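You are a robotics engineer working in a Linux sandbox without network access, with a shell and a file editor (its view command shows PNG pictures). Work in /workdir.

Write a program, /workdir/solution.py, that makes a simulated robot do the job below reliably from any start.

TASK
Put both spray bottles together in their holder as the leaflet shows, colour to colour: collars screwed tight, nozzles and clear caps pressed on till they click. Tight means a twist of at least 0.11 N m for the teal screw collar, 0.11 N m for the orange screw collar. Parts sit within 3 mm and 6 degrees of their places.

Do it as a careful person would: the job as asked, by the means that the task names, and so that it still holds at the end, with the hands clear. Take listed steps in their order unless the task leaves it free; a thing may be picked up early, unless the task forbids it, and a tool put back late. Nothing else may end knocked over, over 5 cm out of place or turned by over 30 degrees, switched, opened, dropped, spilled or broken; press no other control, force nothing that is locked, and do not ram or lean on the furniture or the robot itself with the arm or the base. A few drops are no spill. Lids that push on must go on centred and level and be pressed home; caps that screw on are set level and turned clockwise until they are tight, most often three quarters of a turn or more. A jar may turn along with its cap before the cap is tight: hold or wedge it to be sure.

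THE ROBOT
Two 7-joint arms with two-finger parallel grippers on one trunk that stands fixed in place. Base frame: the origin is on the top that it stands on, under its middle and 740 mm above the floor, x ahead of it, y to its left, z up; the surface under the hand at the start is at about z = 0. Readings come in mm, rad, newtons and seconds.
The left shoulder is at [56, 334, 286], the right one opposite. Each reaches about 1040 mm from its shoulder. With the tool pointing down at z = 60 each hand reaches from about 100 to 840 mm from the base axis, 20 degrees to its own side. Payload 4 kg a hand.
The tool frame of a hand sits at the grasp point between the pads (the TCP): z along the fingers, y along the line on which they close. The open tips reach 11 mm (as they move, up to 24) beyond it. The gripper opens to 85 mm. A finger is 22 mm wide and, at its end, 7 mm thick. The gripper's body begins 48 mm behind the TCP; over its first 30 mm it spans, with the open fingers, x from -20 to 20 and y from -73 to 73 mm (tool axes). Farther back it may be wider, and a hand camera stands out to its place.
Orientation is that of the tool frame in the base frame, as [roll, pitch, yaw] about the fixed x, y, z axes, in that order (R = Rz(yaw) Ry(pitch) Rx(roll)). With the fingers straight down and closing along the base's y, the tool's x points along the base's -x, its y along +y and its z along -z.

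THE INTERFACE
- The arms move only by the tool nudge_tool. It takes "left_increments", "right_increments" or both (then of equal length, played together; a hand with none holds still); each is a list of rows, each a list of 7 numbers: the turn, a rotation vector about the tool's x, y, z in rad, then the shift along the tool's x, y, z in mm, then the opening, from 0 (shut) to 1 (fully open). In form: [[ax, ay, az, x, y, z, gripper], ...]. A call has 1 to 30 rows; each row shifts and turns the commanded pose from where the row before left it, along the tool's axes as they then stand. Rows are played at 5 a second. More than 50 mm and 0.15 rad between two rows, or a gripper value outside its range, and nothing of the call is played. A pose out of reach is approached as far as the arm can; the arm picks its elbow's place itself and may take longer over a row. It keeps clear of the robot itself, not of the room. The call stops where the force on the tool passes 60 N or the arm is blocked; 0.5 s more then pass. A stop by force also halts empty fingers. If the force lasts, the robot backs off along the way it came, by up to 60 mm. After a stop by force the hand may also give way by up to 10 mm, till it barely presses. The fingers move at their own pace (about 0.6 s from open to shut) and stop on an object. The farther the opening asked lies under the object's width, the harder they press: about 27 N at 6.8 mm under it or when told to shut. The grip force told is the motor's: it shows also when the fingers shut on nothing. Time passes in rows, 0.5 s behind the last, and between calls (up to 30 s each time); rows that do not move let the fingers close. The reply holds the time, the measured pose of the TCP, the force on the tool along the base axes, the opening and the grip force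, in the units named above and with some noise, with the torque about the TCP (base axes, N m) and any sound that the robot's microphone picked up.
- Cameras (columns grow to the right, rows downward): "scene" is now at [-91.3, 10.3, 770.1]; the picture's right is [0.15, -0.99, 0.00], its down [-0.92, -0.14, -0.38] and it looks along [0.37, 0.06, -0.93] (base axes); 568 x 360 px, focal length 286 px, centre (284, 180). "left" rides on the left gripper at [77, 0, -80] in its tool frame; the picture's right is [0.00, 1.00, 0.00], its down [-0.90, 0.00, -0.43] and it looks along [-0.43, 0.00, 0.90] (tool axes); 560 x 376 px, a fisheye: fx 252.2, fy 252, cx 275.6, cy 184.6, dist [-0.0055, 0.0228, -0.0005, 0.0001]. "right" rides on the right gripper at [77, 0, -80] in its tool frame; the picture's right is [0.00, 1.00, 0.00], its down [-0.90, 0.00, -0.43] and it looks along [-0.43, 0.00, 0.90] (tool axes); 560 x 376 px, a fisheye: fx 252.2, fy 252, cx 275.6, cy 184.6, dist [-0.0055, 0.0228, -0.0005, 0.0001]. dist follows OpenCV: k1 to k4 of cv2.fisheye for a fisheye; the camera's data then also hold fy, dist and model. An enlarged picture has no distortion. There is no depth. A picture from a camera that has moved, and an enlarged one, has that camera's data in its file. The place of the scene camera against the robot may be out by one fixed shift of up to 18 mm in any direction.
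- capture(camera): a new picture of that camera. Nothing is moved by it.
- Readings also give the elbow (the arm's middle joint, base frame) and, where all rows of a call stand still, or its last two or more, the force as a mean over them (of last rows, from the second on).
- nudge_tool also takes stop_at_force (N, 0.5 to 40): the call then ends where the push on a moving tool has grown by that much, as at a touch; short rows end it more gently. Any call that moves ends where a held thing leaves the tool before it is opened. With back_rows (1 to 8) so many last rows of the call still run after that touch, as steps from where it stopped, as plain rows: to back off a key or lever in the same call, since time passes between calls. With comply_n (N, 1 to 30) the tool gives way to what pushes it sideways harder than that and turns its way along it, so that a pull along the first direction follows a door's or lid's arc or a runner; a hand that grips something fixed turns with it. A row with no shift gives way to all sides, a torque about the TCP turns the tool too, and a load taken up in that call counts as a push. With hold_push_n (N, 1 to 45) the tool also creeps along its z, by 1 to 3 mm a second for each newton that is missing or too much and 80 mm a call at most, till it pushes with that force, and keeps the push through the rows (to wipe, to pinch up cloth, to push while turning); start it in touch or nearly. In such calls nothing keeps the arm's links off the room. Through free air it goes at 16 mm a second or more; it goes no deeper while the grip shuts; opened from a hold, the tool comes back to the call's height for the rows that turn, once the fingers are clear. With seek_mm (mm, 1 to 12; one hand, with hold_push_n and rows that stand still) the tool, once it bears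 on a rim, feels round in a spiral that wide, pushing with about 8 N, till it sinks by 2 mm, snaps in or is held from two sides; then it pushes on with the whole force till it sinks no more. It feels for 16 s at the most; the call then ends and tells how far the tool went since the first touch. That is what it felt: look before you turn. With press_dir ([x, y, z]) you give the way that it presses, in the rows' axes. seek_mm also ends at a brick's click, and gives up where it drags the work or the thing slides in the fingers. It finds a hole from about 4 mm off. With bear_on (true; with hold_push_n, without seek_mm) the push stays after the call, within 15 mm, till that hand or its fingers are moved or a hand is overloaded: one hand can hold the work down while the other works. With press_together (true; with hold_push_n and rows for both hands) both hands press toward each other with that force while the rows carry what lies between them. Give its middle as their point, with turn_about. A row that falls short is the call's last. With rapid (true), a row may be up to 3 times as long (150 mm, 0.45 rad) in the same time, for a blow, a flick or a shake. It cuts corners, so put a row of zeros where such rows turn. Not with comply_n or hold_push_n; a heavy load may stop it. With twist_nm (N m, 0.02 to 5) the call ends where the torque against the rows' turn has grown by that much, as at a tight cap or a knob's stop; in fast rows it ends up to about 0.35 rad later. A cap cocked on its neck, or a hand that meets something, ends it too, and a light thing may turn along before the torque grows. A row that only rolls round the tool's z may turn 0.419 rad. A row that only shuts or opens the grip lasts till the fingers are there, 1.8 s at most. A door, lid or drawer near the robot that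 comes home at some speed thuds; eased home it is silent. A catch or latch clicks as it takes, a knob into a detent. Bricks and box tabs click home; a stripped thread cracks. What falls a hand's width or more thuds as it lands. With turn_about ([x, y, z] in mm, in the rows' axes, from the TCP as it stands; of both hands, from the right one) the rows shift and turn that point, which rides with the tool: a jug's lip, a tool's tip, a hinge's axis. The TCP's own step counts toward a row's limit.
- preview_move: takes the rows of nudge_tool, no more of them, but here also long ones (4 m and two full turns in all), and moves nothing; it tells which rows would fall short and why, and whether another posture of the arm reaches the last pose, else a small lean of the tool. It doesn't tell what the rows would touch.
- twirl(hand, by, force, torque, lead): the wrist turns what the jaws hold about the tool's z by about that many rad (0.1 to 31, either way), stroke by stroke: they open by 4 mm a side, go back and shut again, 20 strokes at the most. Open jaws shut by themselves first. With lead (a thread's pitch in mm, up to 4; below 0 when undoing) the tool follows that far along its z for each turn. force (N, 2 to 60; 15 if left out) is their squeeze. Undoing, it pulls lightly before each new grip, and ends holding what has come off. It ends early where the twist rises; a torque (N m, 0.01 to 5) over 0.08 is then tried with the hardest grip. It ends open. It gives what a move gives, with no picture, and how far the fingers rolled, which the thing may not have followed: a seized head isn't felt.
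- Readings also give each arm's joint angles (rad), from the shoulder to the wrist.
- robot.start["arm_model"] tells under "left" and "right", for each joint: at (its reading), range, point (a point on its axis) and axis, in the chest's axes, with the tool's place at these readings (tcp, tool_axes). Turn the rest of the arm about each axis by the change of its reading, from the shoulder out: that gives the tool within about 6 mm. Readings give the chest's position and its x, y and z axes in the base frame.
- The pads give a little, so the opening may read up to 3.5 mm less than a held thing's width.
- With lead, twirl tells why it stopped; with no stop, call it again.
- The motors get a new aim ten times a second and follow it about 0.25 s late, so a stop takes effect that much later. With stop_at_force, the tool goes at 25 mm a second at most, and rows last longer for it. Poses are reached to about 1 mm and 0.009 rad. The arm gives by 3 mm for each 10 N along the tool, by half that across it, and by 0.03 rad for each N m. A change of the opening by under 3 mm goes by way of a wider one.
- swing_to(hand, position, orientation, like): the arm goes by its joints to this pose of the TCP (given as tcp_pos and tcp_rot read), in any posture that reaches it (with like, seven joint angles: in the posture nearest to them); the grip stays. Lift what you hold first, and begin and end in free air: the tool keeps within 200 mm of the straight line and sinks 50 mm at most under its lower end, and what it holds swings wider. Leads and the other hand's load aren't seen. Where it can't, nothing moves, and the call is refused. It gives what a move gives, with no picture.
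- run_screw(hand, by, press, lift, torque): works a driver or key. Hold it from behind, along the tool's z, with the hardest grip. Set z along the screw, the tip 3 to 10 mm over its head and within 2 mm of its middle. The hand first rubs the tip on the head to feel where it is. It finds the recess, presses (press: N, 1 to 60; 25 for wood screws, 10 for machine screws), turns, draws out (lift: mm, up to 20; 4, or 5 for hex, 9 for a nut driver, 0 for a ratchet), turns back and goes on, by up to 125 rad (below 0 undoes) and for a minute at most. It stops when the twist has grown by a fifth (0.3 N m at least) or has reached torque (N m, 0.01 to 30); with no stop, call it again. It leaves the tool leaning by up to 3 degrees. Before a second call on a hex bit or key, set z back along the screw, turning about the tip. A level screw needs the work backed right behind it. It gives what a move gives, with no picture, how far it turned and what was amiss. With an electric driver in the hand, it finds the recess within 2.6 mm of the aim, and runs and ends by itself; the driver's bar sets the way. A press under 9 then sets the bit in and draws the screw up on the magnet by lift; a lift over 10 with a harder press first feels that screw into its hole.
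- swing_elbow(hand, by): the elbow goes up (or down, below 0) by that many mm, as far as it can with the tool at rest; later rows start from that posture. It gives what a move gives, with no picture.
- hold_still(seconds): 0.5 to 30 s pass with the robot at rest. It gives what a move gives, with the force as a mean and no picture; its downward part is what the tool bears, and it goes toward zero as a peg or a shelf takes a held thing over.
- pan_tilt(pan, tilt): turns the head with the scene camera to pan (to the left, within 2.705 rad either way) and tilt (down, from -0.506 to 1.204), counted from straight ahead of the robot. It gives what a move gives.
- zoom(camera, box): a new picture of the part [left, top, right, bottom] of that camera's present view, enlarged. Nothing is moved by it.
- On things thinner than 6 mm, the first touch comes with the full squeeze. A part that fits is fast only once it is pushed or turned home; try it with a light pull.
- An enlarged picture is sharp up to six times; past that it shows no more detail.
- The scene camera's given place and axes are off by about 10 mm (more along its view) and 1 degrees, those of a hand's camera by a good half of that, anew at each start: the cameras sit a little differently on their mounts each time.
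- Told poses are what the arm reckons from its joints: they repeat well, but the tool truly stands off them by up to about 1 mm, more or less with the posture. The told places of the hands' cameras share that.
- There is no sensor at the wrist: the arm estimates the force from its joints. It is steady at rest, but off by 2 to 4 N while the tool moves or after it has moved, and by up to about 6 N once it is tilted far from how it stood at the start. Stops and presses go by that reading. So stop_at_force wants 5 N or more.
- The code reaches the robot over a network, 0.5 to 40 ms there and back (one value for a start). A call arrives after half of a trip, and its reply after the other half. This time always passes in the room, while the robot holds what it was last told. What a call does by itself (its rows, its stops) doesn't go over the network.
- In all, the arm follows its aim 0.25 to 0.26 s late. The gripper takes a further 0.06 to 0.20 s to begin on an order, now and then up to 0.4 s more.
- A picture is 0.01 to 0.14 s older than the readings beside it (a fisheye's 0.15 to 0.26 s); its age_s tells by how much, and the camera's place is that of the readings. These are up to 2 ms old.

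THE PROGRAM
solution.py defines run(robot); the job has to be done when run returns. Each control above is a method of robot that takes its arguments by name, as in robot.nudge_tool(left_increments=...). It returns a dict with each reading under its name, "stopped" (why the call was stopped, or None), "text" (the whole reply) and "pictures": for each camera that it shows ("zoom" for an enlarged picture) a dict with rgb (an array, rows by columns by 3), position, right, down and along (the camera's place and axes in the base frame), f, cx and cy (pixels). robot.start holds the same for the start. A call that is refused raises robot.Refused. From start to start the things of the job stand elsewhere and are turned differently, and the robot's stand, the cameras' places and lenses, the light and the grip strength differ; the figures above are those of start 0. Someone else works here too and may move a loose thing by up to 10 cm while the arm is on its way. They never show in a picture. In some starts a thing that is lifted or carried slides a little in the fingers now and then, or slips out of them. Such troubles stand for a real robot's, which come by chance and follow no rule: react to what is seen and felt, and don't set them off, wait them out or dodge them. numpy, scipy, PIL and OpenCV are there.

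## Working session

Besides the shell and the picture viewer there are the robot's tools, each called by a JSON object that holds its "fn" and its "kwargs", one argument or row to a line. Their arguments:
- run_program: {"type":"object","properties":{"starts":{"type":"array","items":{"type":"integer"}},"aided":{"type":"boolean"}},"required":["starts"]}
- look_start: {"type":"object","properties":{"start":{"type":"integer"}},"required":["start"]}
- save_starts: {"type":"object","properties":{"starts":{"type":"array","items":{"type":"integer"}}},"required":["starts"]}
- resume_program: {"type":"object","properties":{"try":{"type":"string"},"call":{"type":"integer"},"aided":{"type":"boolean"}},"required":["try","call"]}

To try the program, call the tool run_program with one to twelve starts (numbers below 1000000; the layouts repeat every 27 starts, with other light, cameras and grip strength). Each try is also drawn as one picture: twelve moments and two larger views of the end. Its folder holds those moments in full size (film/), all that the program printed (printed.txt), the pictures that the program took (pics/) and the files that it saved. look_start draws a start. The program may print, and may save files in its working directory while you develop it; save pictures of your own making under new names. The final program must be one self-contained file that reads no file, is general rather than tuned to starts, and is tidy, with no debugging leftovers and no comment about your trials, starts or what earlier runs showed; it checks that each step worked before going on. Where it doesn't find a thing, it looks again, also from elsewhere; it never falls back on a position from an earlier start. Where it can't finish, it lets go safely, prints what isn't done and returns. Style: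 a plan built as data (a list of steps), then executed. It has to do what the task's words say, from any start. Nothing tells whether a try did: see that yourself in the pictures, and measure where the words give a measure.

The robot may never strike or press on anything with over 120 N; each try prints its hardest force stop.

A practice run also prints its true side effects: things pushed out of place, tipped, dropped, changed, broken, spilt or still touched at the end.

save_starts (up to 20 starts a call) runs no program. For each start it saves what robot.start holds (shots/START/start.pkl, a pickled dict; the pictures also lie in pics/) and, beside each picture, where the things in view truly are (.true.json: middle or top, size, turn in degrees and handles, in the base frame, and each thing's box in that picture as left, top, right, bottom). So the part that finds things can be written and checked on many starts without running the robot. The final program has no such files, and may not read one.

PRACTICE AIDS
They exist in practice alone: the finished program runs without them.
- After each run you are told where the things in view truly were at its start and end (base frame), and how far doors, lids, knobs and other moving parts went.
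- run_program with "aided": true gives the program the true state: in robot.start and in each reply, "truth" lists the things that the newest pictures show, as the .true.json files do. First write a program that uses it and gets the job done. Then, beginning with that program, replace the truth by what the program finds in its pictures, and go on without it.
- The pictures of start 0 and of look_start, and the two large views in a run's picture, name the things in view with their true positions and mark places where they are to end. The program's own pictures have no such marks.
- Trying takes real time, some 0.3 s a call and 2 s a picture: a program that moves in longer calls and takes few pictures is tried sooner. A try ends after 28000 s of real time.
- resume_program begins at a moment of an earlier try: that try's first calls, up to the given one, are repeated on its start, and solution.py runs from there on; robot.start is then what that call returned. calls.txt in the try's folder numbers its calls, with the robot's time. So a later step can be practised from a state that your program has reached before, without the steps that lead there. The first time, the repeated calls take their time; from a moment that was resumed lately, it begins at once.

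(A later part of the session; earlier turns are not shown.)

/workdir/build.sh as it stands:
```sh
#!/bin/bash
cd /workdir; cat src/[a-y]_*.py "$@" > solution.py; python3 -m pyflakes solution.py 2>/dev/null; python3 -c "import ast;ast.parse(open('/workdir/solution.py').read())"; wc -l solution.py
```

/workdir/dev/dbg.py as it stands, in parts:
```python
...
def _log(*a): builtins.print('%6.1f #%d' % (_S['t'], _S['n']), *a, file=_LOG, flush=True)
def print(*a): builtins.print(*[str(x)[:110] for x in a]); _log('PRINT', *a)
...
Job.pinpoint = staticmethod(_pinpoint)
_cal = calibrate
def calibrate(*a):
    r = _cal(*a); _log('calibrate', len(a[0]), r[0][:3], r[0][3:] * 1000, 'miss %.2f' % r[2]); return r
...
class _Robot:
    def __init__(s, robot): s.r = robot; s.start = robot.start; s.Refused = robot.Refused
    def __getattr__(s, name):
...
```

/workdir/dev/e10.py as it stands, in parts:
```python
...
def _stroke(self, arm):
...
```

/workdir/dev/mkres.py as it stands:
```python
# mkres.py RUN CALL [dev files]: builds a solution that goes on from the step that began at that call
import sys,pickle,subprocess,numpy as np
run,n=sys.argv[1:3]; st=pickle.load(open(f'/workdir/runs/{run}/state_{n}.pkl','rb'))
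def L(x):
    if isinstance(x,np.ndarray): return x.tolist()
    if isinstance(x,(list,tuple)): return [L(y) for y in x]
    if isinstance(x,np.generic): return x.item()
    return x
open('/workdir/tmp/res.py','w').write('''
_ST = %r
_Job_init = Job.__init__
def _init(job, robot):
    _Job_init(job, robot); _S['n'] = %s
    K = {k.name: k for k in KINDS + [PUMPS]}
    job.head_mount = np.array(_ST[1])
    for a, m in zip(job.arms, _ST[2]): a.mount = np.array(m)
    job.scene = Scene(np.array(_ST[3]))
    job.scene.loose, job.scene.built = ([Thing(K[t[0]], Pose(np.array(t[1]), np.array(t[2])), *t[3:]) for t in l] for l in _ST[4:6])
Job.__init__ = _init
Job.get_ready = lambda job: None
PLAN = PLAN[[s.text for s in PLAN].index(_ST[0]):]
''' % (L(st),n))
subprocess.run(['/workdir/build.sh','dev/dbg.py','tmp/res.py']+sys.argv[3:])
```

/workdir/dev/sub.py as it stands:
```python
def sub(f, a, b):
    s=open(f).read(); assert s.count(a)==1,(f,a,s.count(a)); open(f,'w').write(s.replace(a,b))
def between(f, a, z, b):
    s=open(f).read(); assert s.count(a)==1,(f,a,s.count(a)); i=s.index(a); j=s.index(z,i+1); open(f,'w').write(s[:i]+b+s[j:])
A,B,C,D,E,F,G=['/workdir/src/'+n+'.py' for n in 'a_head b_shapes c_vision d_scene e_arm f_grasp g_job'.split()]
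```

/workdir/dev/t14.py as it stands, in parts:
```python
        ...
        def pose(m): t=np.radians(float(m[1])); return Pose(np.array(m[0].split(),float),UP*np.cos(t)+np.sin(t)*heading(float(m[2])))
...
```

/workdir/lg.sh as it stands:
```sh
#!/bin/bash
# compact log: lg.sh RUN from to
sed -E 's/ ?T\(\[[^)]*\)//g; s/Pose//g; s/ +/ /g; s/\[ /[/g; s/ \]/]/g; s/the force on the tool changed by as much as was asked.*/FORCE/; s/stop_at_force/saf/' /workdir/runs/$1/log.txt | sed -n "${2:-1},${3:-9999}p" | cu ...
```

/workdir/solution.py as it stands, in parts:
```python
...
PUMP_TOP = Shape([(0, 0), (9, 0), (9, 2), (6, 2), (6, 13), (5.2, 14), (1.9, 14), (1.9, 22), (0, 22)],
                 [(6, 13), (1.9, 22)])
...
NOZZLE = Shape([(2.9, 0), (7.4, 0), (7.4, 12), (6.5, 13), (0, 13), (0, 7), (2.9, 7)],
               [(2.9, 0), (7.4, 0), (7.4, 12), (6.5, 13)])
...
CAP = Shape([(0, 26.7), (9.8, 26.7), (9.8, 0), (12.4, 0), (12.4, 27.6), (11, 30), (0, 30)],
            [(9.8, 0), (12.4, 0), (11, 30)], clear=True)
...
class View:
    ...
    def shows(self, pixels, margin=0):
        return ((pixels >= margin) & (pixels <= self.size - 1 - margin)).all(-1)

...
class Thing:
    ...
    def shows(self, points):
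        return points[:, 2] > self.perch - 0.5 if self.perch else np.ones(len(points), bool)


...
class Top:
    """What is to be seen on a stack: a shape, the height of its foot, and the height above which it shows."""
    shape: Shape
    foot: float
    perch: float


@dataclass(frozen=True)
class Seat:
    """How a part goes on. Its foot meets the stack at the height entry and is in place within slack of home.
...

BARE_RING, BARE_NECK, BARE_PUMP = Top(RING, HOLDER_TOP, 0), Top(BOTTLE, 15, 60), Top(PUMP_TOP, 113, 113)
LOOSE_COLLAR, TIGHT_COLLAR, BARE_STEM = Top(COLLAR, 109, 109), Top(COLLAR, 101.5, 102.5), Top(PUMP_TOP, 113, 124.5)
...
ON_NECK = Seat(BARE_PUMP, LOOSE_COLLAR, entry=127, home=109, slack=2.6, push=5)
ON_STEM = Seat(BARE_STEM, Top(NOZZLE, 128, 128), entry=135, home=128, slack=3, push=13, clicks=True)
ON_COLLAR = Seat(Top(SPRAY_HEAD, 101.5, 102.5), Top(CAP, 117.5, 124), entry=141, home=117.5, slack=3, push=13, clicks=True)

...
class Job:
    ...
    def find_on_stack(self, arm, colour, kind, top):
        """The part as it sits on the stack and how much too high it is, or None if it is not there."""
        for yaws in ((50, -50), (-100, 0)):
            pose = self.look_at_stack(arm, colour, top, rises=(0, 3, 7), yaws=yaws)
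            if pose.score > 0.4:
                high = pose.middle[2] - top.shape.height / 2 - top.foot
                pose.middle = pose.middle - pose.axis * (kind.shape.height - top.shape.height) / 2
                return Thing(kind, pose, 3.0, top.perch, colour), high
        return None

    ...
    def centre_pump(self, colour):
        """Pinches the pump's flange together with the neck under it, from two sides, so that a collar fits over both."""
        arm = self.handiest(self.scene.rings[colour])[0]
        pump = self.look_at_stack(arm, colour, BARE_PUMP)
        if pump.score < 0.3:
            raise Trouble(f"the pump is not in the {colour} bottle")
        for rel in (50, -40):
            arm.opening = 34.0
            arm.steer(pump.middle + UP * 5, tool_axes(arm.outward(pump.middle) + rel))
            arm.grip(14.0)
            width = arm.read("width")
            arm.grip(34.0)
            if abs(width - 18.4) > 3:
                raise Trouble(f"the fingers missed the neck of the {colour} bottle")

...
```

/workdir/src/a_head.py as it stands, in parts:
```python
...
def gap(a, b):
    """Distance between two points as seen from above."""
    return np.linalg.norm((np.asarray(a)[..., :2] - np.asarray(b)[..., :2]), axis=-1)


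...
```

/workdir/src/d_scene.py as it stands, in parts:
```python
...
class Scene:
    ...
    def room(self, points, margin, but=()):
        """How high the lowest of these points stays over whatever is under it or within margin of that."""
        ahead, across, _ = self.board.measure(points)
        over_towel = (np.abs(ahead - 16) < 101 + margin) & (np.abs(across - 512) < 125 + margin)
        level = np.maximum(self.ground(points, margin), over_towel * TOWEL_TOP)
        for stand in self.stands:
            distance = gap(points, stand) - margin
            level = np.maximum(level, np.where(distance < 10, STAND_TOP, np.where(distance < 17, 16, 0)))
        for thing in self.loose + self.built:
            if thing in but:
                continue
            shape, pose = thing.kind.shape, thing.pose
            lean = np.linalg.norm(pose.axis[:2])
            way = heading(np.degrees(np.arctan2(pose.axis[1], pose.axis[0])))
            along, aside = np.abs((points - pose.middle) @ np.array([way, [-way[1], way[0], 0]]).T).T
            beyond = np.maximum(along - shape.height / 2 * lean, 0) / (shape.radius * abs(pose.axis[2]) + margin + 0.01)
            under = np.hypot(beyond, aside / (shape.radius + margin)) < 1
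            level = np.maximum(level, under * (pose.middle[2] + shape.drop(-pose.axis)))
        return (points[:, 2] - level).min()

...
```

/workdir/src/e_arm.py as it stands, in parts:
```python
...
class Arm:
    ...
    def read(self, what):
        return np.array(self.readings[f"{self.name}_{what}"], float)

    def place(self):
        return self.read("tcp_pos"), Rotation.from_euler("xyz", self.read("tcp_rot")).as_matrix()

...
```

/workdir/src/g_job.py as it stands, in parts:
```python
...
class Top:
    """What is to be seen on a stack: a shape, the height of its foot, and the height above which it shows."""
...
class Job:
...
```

```bash
cd /workdir && cat > tmp/ed.py <<'E'
exec(open('dev/sub.py').read())
sub(D, "np.abs(across - 512) < 125 + margin", "np.abs(across - 512) < 120 + margin")
sub('/workdir/dev/dbg.py', "_cal = calibrate\n", '''_stroke = Job.stroke
def _rel(arm):
    T = _S['last']; p = arm.place()[0]
    near = lambda w: min((t for t in T if w in t['name'] and 'holder' not in t['name'] and 'leaflet' not in t['name']), key=lambda t: gap(t['centre'], p), default=None)
    c, b = near('collar'), near('bottle')
    return (c['yaw'] - b['yaw']) % 360 if c and b else None
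def _st(arm, by, **feel):
    _stroke(arm, by, **feel)
    if by < 5 and _S['last0']: arm.robot.capture(camera=arm.name); _log('STROKE %.2f' % by, 'rel', _rel(arm))
Job.stroke = staticmethod(_st)
_cal = calibrate
''')
sub('/workdir/dev/dbg.py', "s.start = robot.start;", "s.start = robot.start; _S['last0'] = 'truth' in robot.start;")
E
python3 tmp/ed.py; python3 dev/t9.py 10 2>&1 | tail -8; python3 dev/mkres.py 035_start64 481
```

```text
10 nozzle(268,478 t180) [l y90 p-38 o7 hold7.5 c355] -> y-81 p36 tilt106 fall4.6 [l y-81 p-20 o17 hold8.5 c87] -> y-81 p60 tilt10 fall1.0 [l y-30 p0 o17 hold9.5 c8] 13.6s
10 cap(133,281 t90) [l y-1 p-38 o17 hold11.5 c219] -> y-81 p-38 tilt90 fall-0.0 [l y-81 p38 o17 hold11.0 c77] -> y-81 p-52 tilt0 fall0.0 [l y-30 p0 o17 hold16.0 c8] 4.9s
1688 solution.py
```

{"fn": "resume_program", "kwargs": {
  "try": "035_start64",
  "call": 481,
  "aided": true
}}

```text
start 64: the program ran to its end; ended at 1312 s after 307 calls; force stops 0; side effects: none; picture: runs/040_start64/film.png
truly, at the start (base frame, mm): teal spray bottle middle [349.0, -7.0, 58.0], turned 122.0 degrees; pump with dip tube middle [315.0, -155.0, 68.0], turned -90.0 degrees; orange spray bottle middle [302.0, 399.0, 58.0], turned 31.0 degrees; pump with dip tube middle [315.0, 345.0, 68.0], turned -90.0 degrees; teal screw collar middle [126.0, -19.0, 11.0], turned -70.0 degrees; black spray nozzle middle [337.0, 172.0, 16.0], turned -68.0 degrees; clear dust cap middle [379.0, -109.0, 24.0], turned 14.0 degrees; orange screw collar middle [406.0, 34.0, 20.0], turned 148.0 degrees; black spray nozzle middle [268.0, 478.0, 7.0], turned 153.0 degrees; clear dust cap middle [133.0, 281.0, 13.0], turned -91.0 degrees; orange sock middle [529.0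, 562.0, 4.0], its own corners (two of the hem, then the upper outer ends) [[388.0, 599.0, 5.0], [521.0, 496.0, 5.0], [681.0, 569.0, 6.0], [654.0, 619.0, 7.0]], the middle of its top edge [501.0, 567.0, 1.0], 100% lying open; spray project board middle [315.0, 95.0, 51.0], turned -90.0 degrees; spray bottle leaflet middle [599.0, 110.0, 133.0], turned -90.0 degrees; bottle holder middle [240.0, 95.0, 23.0], turned -90.0 degrees; orange sock middle [529.0, 650.0, 4.0], its own corners (two of the hem, then the upper outer ends) [[388.0, 687.0, 5.0], [521.0, 584.0, 5.0], [681.0, 657.0, 6.0], [654.0, 707.0, 7.0]], the middle of its top edge [501.0, 655.0, 1.0], 100% lying open; teal tea towel middle [257.0, 607.0, 9.0], its own corners [[155.0, 729.0, 1.0], [166.0, 485.0, 1.0], [346.0, 482.0, 2.0], [357.0, 727.0, 1.0]], 53% lying open
truly, at the end (base frame, mm): teal spray bottle middle [239.0, 140.0, 64.0], turned -165.0 degrees; orange spray bottle middle [241.0, 50.0, 64.0], turned -29.0 degrees; pump with dip tube middle [240.0, 140.0, 80.0], turned -87.0 degrees; teal screw collar middle [239.0, 140.0, 112.0], turned 100.0 degrees; black spray nozzle middle [240.0, 140.0, 135.0], turned -34.0 degrees; clear dust cap middle [241.0, 50.0, 133.0], turned 99.0 degrees; orange screw collar middle [241.0, 50.0, 112.0], turned -36.0 degrees; black spray nozzle middle [242.0, 50.0, 135.0], turned -159.0 degrees; clear dust cap middle [239.0, 140.0, 133.0], turned 145.0 degrees; teal tea towel middle [257.0, 607.0, 9.0], its own corners [[155.0, 729.0, 1.0], [166.0, 485.0, 1.0], [346.0, 482.0, 3.0], [357.0, 727.0, 1.0]], 53% lying open
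press a nozzle onto the orange bottle: the nozzle is no longer where it was
Both spray bottles are put together.
```

```bash
cd /workdir && ./lg.sh 040_start64 | grep -v "^ *[0-9.]* #[0-9]* left \[" | cut -c1-200 | head -50
```

```text
 0.0 #481 === STEP find the holder and the parts real 988
 0.0 #481 === STEP press a nozzle onto the orange bottle real 988
 747.3 #482 NEWPOS clear dust cap [379. -109. 24.] 0 14.0
 747.3 #482 NEWPOS black spray nozzle [268. 478. 7.] 180 153.0
 747.3 #482 NEWPOS clear dust cap [133. 281. 13.] 90 -91.0
 747.3 #482 NEWPOS bottle holder [240. 95. 23.] 0 -90.0
 747.3 #482 NEWPOS spray project board [315. 95. 51.] 0 -90.0
 748.7 #483 NEWPOS teal tea towel [257. 607. 9.] None None
 757.1 #489 inspect nozzle ([141.59 252.57 7.35] t88.5 h-32 s0.00) m0.35 -> None
 763.8 #498 survey [nozzle ([597.97 608.05 7.48] t96.4 h-50 s0.00) m0.23 cap ([132.76 280.58 12.6] t90.6 h179 s0.61) m0.56 cap ([378.55 -107.79 24.03] t1.7 h154 s0.50) m0.26 nozzle ([304.16 
 789.1 #499 NEWPOS orange sock [529. 562. 4.] None None
 789.1 #499 NEWPOS orange sock [529. 650. 4.] None None
 800.1 #505 inspect nozzle ([267.91 480.69 6.46] t179.7 h-59 s0.66) m0.44 -> nozzle ([269.2 479.52 6.5] t180.0 h-146 s0.77) m1.00
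 800.1 #505 choose_grasp Grasp(left [269.2 476.45 27.81] x[-0. 0.94 -0.34] z[-0. -0.34 -0.94] o22 c484)
 819.6 #509 lastlook ([269.48 479.1 6.5] t180.0 h-25 s0.34) shift [0.28 -0.42 0.]
 819.6 #509 PRINT press a nozzle onto the orange bottle: the nozzle is no longer where it was
 830.7 #516 look_at_stack left orange Top134.5 ([247.78 49.16 134.37] t1.6 h-8 s0.25)
 839.0 #522 look_at_stack left orange Top134.5 ([235.42 46.37 136.75] t0.4 h-45 s0.36)
 854.8 #529 inspect nozzle ([269.2 479.52 6.5] t180.0 h-146 s0.77) m1.00 -> nozzle ([269.38 479.74 6.5] t180.0 h-120 s0.73) m1.00
 854.8 #529 choose_grasp Grasp(left [269.38 474.12 28.19] x[0. -0.98 0.17] z[-0. -0.17 -0.98] o27 c393)
 874.3 #533 lastlook ([269.01 478.73 6.5] t180.0 h-33 s0.72) shift [-0.37 -1.01 -0.]
 881.1 #540 look_at_load ([-9.27 0. 20.28] t10.2 h-180 s0.72) -> ([-9.23 -0.9 21.26] t10.2 h179 s0.72) world ([269.35 478.92 185.24] t179.8 h-174 s0.72)
 881.1 #540 choose_grasp Grasp(left [374.12 102.23 36.81] x[0.81 -0.47 -0.34] z[-0.3 0.17 -0.94] o32 c259)
 881.1 #540 choose_resting_place [[374.11 100.55 38.06] [0.14 -0.1 -0.98] nozzle ([370.27 104.45 15.5] t180.0 h-180 s0.00) m2.00]
 920.5 #542 NEWPOS black spray nozzle [369. 103. 29.] 180 -153.0
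 923.3 #544 NEWPOS black spray nozzle [369. 104. 16.] 180 -153.0
 937.8 #554 inspect nozzle ([370.27 104.45 15.5] t180.0 h-180 s0.00) m2.00 -> nozzle ([370.99 104.23 15.5] t180.0 h-119 s0.74) m1.00
 937.8 #554 choose_grasp Grasp(left [374.84 102. 36.81] x[0.81 -0.47 -0.34] z[-0.3 0.17 -0.94] o32 c259)
 972.4 #558 lastlook ([371.1 103.83 15.5] t180.0 h-51 s0.85) shift [0.11 -0.4 0.]
 979.5 #565 look_at_load ([2.88 0. 21.51] t20.0 h-0 s0.85) -> ([2.72 -0.52 20.65] t20.0 h0 s0.78) world ([371.55 104.38 187.76] t179.8 h-113 s0.78)
 979.5 #565 choose_grasp Grasp(left [371.95 93.63 36.81] x[0.14 -0.93 -0.34] z[-0.05 0.34 -0.94] o32 c87)
 979.5 #565 choose_resting_place [[366.9 122.45 33.51] [0.13 -0.8 -0.59] nozzle ([370.27 104.45 16.4] t90.0 h-81 s0.00) m2.00]
 983.3 #566 REFUSED swing_to left [366.9 122.45 243.01] [-0.15 0.26 0. 2.34 1.93 -1.04 -0.65] it found no way there; nothing moved
 996.1 #572 NEWPOS black spray nozzle [370. 104. 35.] 106 180.0
 999.0 #574 NEWPOS black spray nozzle [369. 105. 23.] 106 180.0
1000.4 #575 NEWPOS black spray nozzle [375. 109. 16.] 90 -169.0
1019.9 #586 inspect nozzle ([370.27 104.45 16.4] t90.0 h-81 s0.00) m2.00 -> nozzle ([376.72 109.45 16.4] t90.0 h-80 s0.73) m1.00
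1019.9 #586 choose_grasp Grasp(left [378.67 98.68 36.81] x[0.17 -0.92 -0.34] z[-0.06 0.34 -0.94] o32 c87)
1028.9 #590 lastlook ([376.36 109.17 16.4] t90.0 h-80 s0.81) shift [-0.36 -0.28 -0.]
1036.0 #597 look_at_load ([-2.97 0. 22.37] t110.0 h-0 s0.81) -> ([-3.05 -0.75 21.98] t110.0 h-0 s0.75) world ([377.4 109.03 187.39] t90.0 h-80 s0.75)
1036.0 #597 choose_grasp Grasp(left [370.27 104.45 35.5] x[0.87 -0.5 0.] z[-0. -0. -1.] o32 c8)
1036.0 #597 choose_resting_place [[366.8 121.63 32.03] [0.14 -0.86 -0.5] nozzle ([370.27 104.45 15.5] t0.0 h0 s0.00) m2.00]
1037.0 #598 REFUSED swing_to left [366.8 121.63 281.53] [-0.21 0.23 0. 2.32 1.92 -1.17 -0.65] it found no way there; nothing moved
1073.9 #618 inspect nozzle ([370.27 104.45 15.5] t0.0 h0 s0.00) m2.00 -> nozzle ([371.38 106.28 15.5] t0.0 h-174 s0.80) m1.00
1073.9 #618 choose_grasp Grasp(left [371.38 106.28 35.5] x[0.87 -0.5 0.] z[0. 0. -1.] o32 c8)
1079.0 #622 lastlook ([371.6 106.05 15.5] t0.0 h173 s0.86) shift [0.22 -0.22 -0.]
1092.5 #633 look_at_stack left orange Top124.0 ([243.29 50.8 123.87] t0.1 h-65 s0.75)
1092.5 #634 look_at_load ([0.08 0. 19.5] t179.8 h-0 s0.86) -> ([-0.01 -0.68 19.16] t179.8 h-37 s0.78) world ([240.45 50.01 187.04] t0.3 h-3 s0.78)
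1097.2 #637 press_on True
1106.6 #646 look_at_stack left orange Top134.5 ([243.17 50.37 134.03] t1.2 h125 s0.86)
```

```bash
cd /workdir && cat > dev/stk.py <<'E'
import sys,re,glob,collections
D=collections.defaultdict(list)
for run in sys.argv[1:]:
  for d in sorted(glob.glob('/workdir/runs/'+run+'*')):
    try: L=open(d+'/log.txt').read().split('\n')
    except: continue
    retry=False; step=''
    for l in L:
        if '=== STEP' in l: step=re.sub(r'teal|orange|real \d+','',l.split('STEP')[1]); retry=False
        if 'PRINT' in l: retry=True
        if 'inspect' in l: retry=False
        m=re.search(r'look_at_stack +\w+ (\w+) (Top[\d.]+) Pose\(\[ *([-\d.]+) +([-\d.]+) +([-\d.]+) *\] t([\d.]+) h\S+ s([\d.]+)',l)
        if m: D[(step,m.group(2),retry)].append(float(m.group(7)))
for k,v in sorted(D.items()):
    v.sort(); print(k,len(v),v[:4],'...',v[-4:])
E
python3 dev/stk.py 031 032 033 034 035 037 040
```

```text
(' centre the pump on the  bottle ', 'Top124.0', False) 38 [0.68, 0.7, 0.71, 0.71] ... [0.83, 0.83, 0.83, 0.84]
(' press a cap onto the  bottle ', 'Top121.2', False) 44 [0.24, 0.26, 0.26, 0.26] ... [0.72, 0.73, 0.73, 0.75]
(' press a cap onto the  bottle ', 'Top132.5', False) 36 [0.71, 0.73, 0.73, 0.74] ... [0.82, 0.83, 0.83, 0.84]
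(' press a cap onto the  bottle ', 'Top132.5', True) 16 [0.14, 0.15, 0.16, 0.17] ... [0.33, 0.33, 0.33, 0.33]
(' press a nozzle onto the  bottle ', 'Top124.0', False) 36 [0.72, 0.74, 0.75, 0.75] ... [0.8, 0.81, 0.82, 0.82]
(' press a nozzle onto the  bottle ', 'Top134.5', False) 36 [0.77, 0.78, 0.79, 0.81] ... [0.86, 0.87, 0.87, 0.88]
(' press a nozzle onto the  bottle ', 'Top134.5', True) 34 [0.18, 0.18, 0.19, 0.2] ... [0.38, 0.38, 0.38, 0.39]
(' put a pump into the  bottle ', 'Top124.0', False) 40 [0.32, 0.34, 0.69, 0.69] ... [0.82, 0.82, 0.83, 0.84]
(' put a pump into the  bottle ', 'Top124.0', True) 28 [0.29, 0.3, 0.3, 0.3] ... [0.37, 0.37, 0.37, 0.38]
(' put a pump into the  bottle ', 'Top64.0', False) 39 [0.36, 0.39, 0.5, 0.56] ... [0.81, 0.81, 0.81, 0.83]
(' screw the  collar tight ', 'Top112.5', False) 36 [0.54, 0.54, 0.55, 0.55] ... [0.66, 0.66, 0.67, 0.68]
(' screw the  collar tight ', 'Top112.5', True) 2 [0.6, 0.61] ... [0.6, 0.61]
(' screw the  collar tight ', 'Top120.0', False) 36 [0.6, 0.66, 0.66, 0.66] ... [0.75, 0.75, 0.75, 0.76]
(' screw the  collar tight ', 'Top120.0', True) 2 [0.61, 0.68] ... [0.61, 0.68]
(' set the  collar on the  bottle ', 'Top120.0', False) 37 [0.62, 0.63, 0.65, 0.65] ... [0.73, 0.73, 0.75, 0.75]
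(' set the  collar on the  bottle ', 'Top120.0', True) 8 [0.19, 0.19, 0.21, 0.22] ... [0.24, 0.25, 0.25, 0.26]
(' set the  collar on the  bottle ', 'Top124.0', False) 37 [0.7, 0.7, 0.7, 0.71] ... [0.82, 0.82, 0.82, 0.83]
(' stand the  bottle in the  ring ', 'Top37.0', False) 42 [0.87, 0.87, 0.88, 0.88] ... [0.95, 0.95, 0.95, 0.95]
(' stand the  bottle in the  ring ', 'Top64.0', False) 39 [0.61, 0.63, 0.67, 0.68] ... [0.77, 0.77, 0.78, 0.79]
(' stand the  bottle in the  ring ', 'Top64.0', True) 6 [0.08, 0.09, 0.09, 0.11] ... [0.09, 0.11, 0.17, 0.18]
```

```bash
cd /workdir && grep -E "look_at_stack.* (Top64.0|Top121.2) .* s0\.(2[4-9]|[345][0-9])\)" runs/03[1-9]*/log.txt | sed -E 's/ ?T\(\[[^)]*\)//g; s/Pose//g; s/ +/ /g; s/runs.//; s/.log.txt//' | cut -c1-150; grep -E "look_at_stack.* Top124.0 .* s0\.3[24]\)" runs/03[1-9]*/log.txt | sed -E 's/ ?T\(\[[^)]*\)//g; s/Pose//g; s/ +/ /g; s/runs.//; s/.log.txt//' | cut -c1-150 | head -5
```

```text
032_start37: 229.1 #145 look_at_stack left teal Top64.0 ([238.95 139.5 62.61] t0.2 h150 s0.56)
032_start41: 264.5 #170 look_at_stack left teal Top64.0 ([239.65 140.71 63.23] t0.1 h177 s0.50)
032_start44: 263.9 #170 look_at_stack left teal Top64.0 ([288.82 188.7 64.18] t0.1 h43 s0.36)
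032_start44:1240.1 #852 look_at_stack left teal Top121.2 ([284.67 182.42 121.1 ] t0.1 h31 s0.26)
032_start44:1319.1 #903 look_at_stack left teal Top121.2 ([284.59 183.66 121.15] t0.1 h80 s0.26)
032_start44:1396.8 #954 look_at_stack left teal Top121.2 ([284.85 182.22 121.7 ] t0.0 h-163 s0.24)
032_start44:1477.6 #1005 look_at_stack left teal Top121.2 ([284.42 183.62 121.08] t0.1 h56 s0.27)
032_start44:1558.8 #1056 look_at_stack left teal Top121.2 ([284.63 183.55 121.31] t0.0 h-141 s0.26)
032_start44:1616.5 #1095 look_at_stack left orange Top121.2 ([290.84 99.87 121.12] t0.2 h117 s0.28)
032_start44:1695.0 #1146 look_at_stack left orange Top121.2 ([290.64 99.97 121.08] t0.1 h-78 s0.29)
032_start44:1774.3 #1197 look_at_stack left orange Top121.2 ([290.67 100.03 121.22] t0.1 h-132 s0.28)
032_start44:1856.4 #1248 look_at_stack left orange Top121.2 ([290.86 100. 121.02] t0.2 h156 s0.27)
032_start44:1940.7 #1299 look_at_stack left orange Top121.2 ([290.62 100.02 121.31] t0.1 h-87 s0.28)
035_start36: 504.9 #312 look_at_stack left orange Top64.0 ([289.3 -1.27 63.87] t0.1 h-36 s0.39)
032_start38: 343.2 #220 look_at_stack left teal Top124.0 ([289.15 189.33 124.02] t0.4 h81 s0.32)
032_start38: 351.5 #226 look_at_stack left teal Top124.0 ([289.17 189.26 123.58] t1.3 h74 s0.34)
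032_start38: 367.1 #238 look_at_stack left teal Top124.0 ([289.15 189.39 123.47] t1.9 h51 s0.34)
032_start38: 592.4 #348 look_at_stack left orange Top124.0 ([296.67 99.92 128.39] t0.3 h153 s0.32)
032_start38: 909.8 #474 look_at_stack left orange Top124.0 ([296.62 99.59 128.23] t0.4 h131 s0.32)
```

```bash
cd /workdir && cat > tmp/ed.py <<'E'
exec(open('dev/sub.py').read())
sub(G, '''    """What is to be seen on a stack: a shape, the height of its foot, and the height above which it shows."""
    shape: Shape
    foot: float
    perch: float
''', '''    """What is to be seen on a stack: a shape, the height of its foot, and the height above which it shows.

    It counts as being there if the share sure of its edges shows."""
    shape: Shape
    foot: float
    perch: float
    sure: float = 0.4
''')
sub(G, "Top(PUMP_TOP, 113, 113)", "Top(PUMP_TOP, 113, 113, 0.52)")
sub(G, "Top(NOZZLE, 128, 128)", "Top(NOZZLE, 128, 128, 0.55)")
sub(G, "Top(CAP, 117.5, 124)", "Top(CAP, 117.5, 124, 0.5)")
sub(G, "            if pose.score > 0.4:\n", "            if pose.score > top.sure:\n")
sub(G, "        if pump.score < 0.3:\n", "        if pump.score < BARE_PUMP.sure:\n")
E
python3 tmp/ed.py; ./build.sh dev/dbg.py; awk 'length>125' solution.py | cut -c1-60 | head -5
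```

```text
1678 solution.py
                self.swing_over(before, tool_axes(self.outwa
ON_COLLAR = Seat(Top(SPRAY_HEAD, 101.5, 102.5), Top(CAP, 117
        arm.play([[0, 0, by / count, 0, 0, sink / count]] * 
    if isinstance(x, Pose): return 'Pose(%s t%.1f h%.0f s%.2
    if isinstance(x, Grasp): return 'Grasp(%s %s x%s z%s o%.
```

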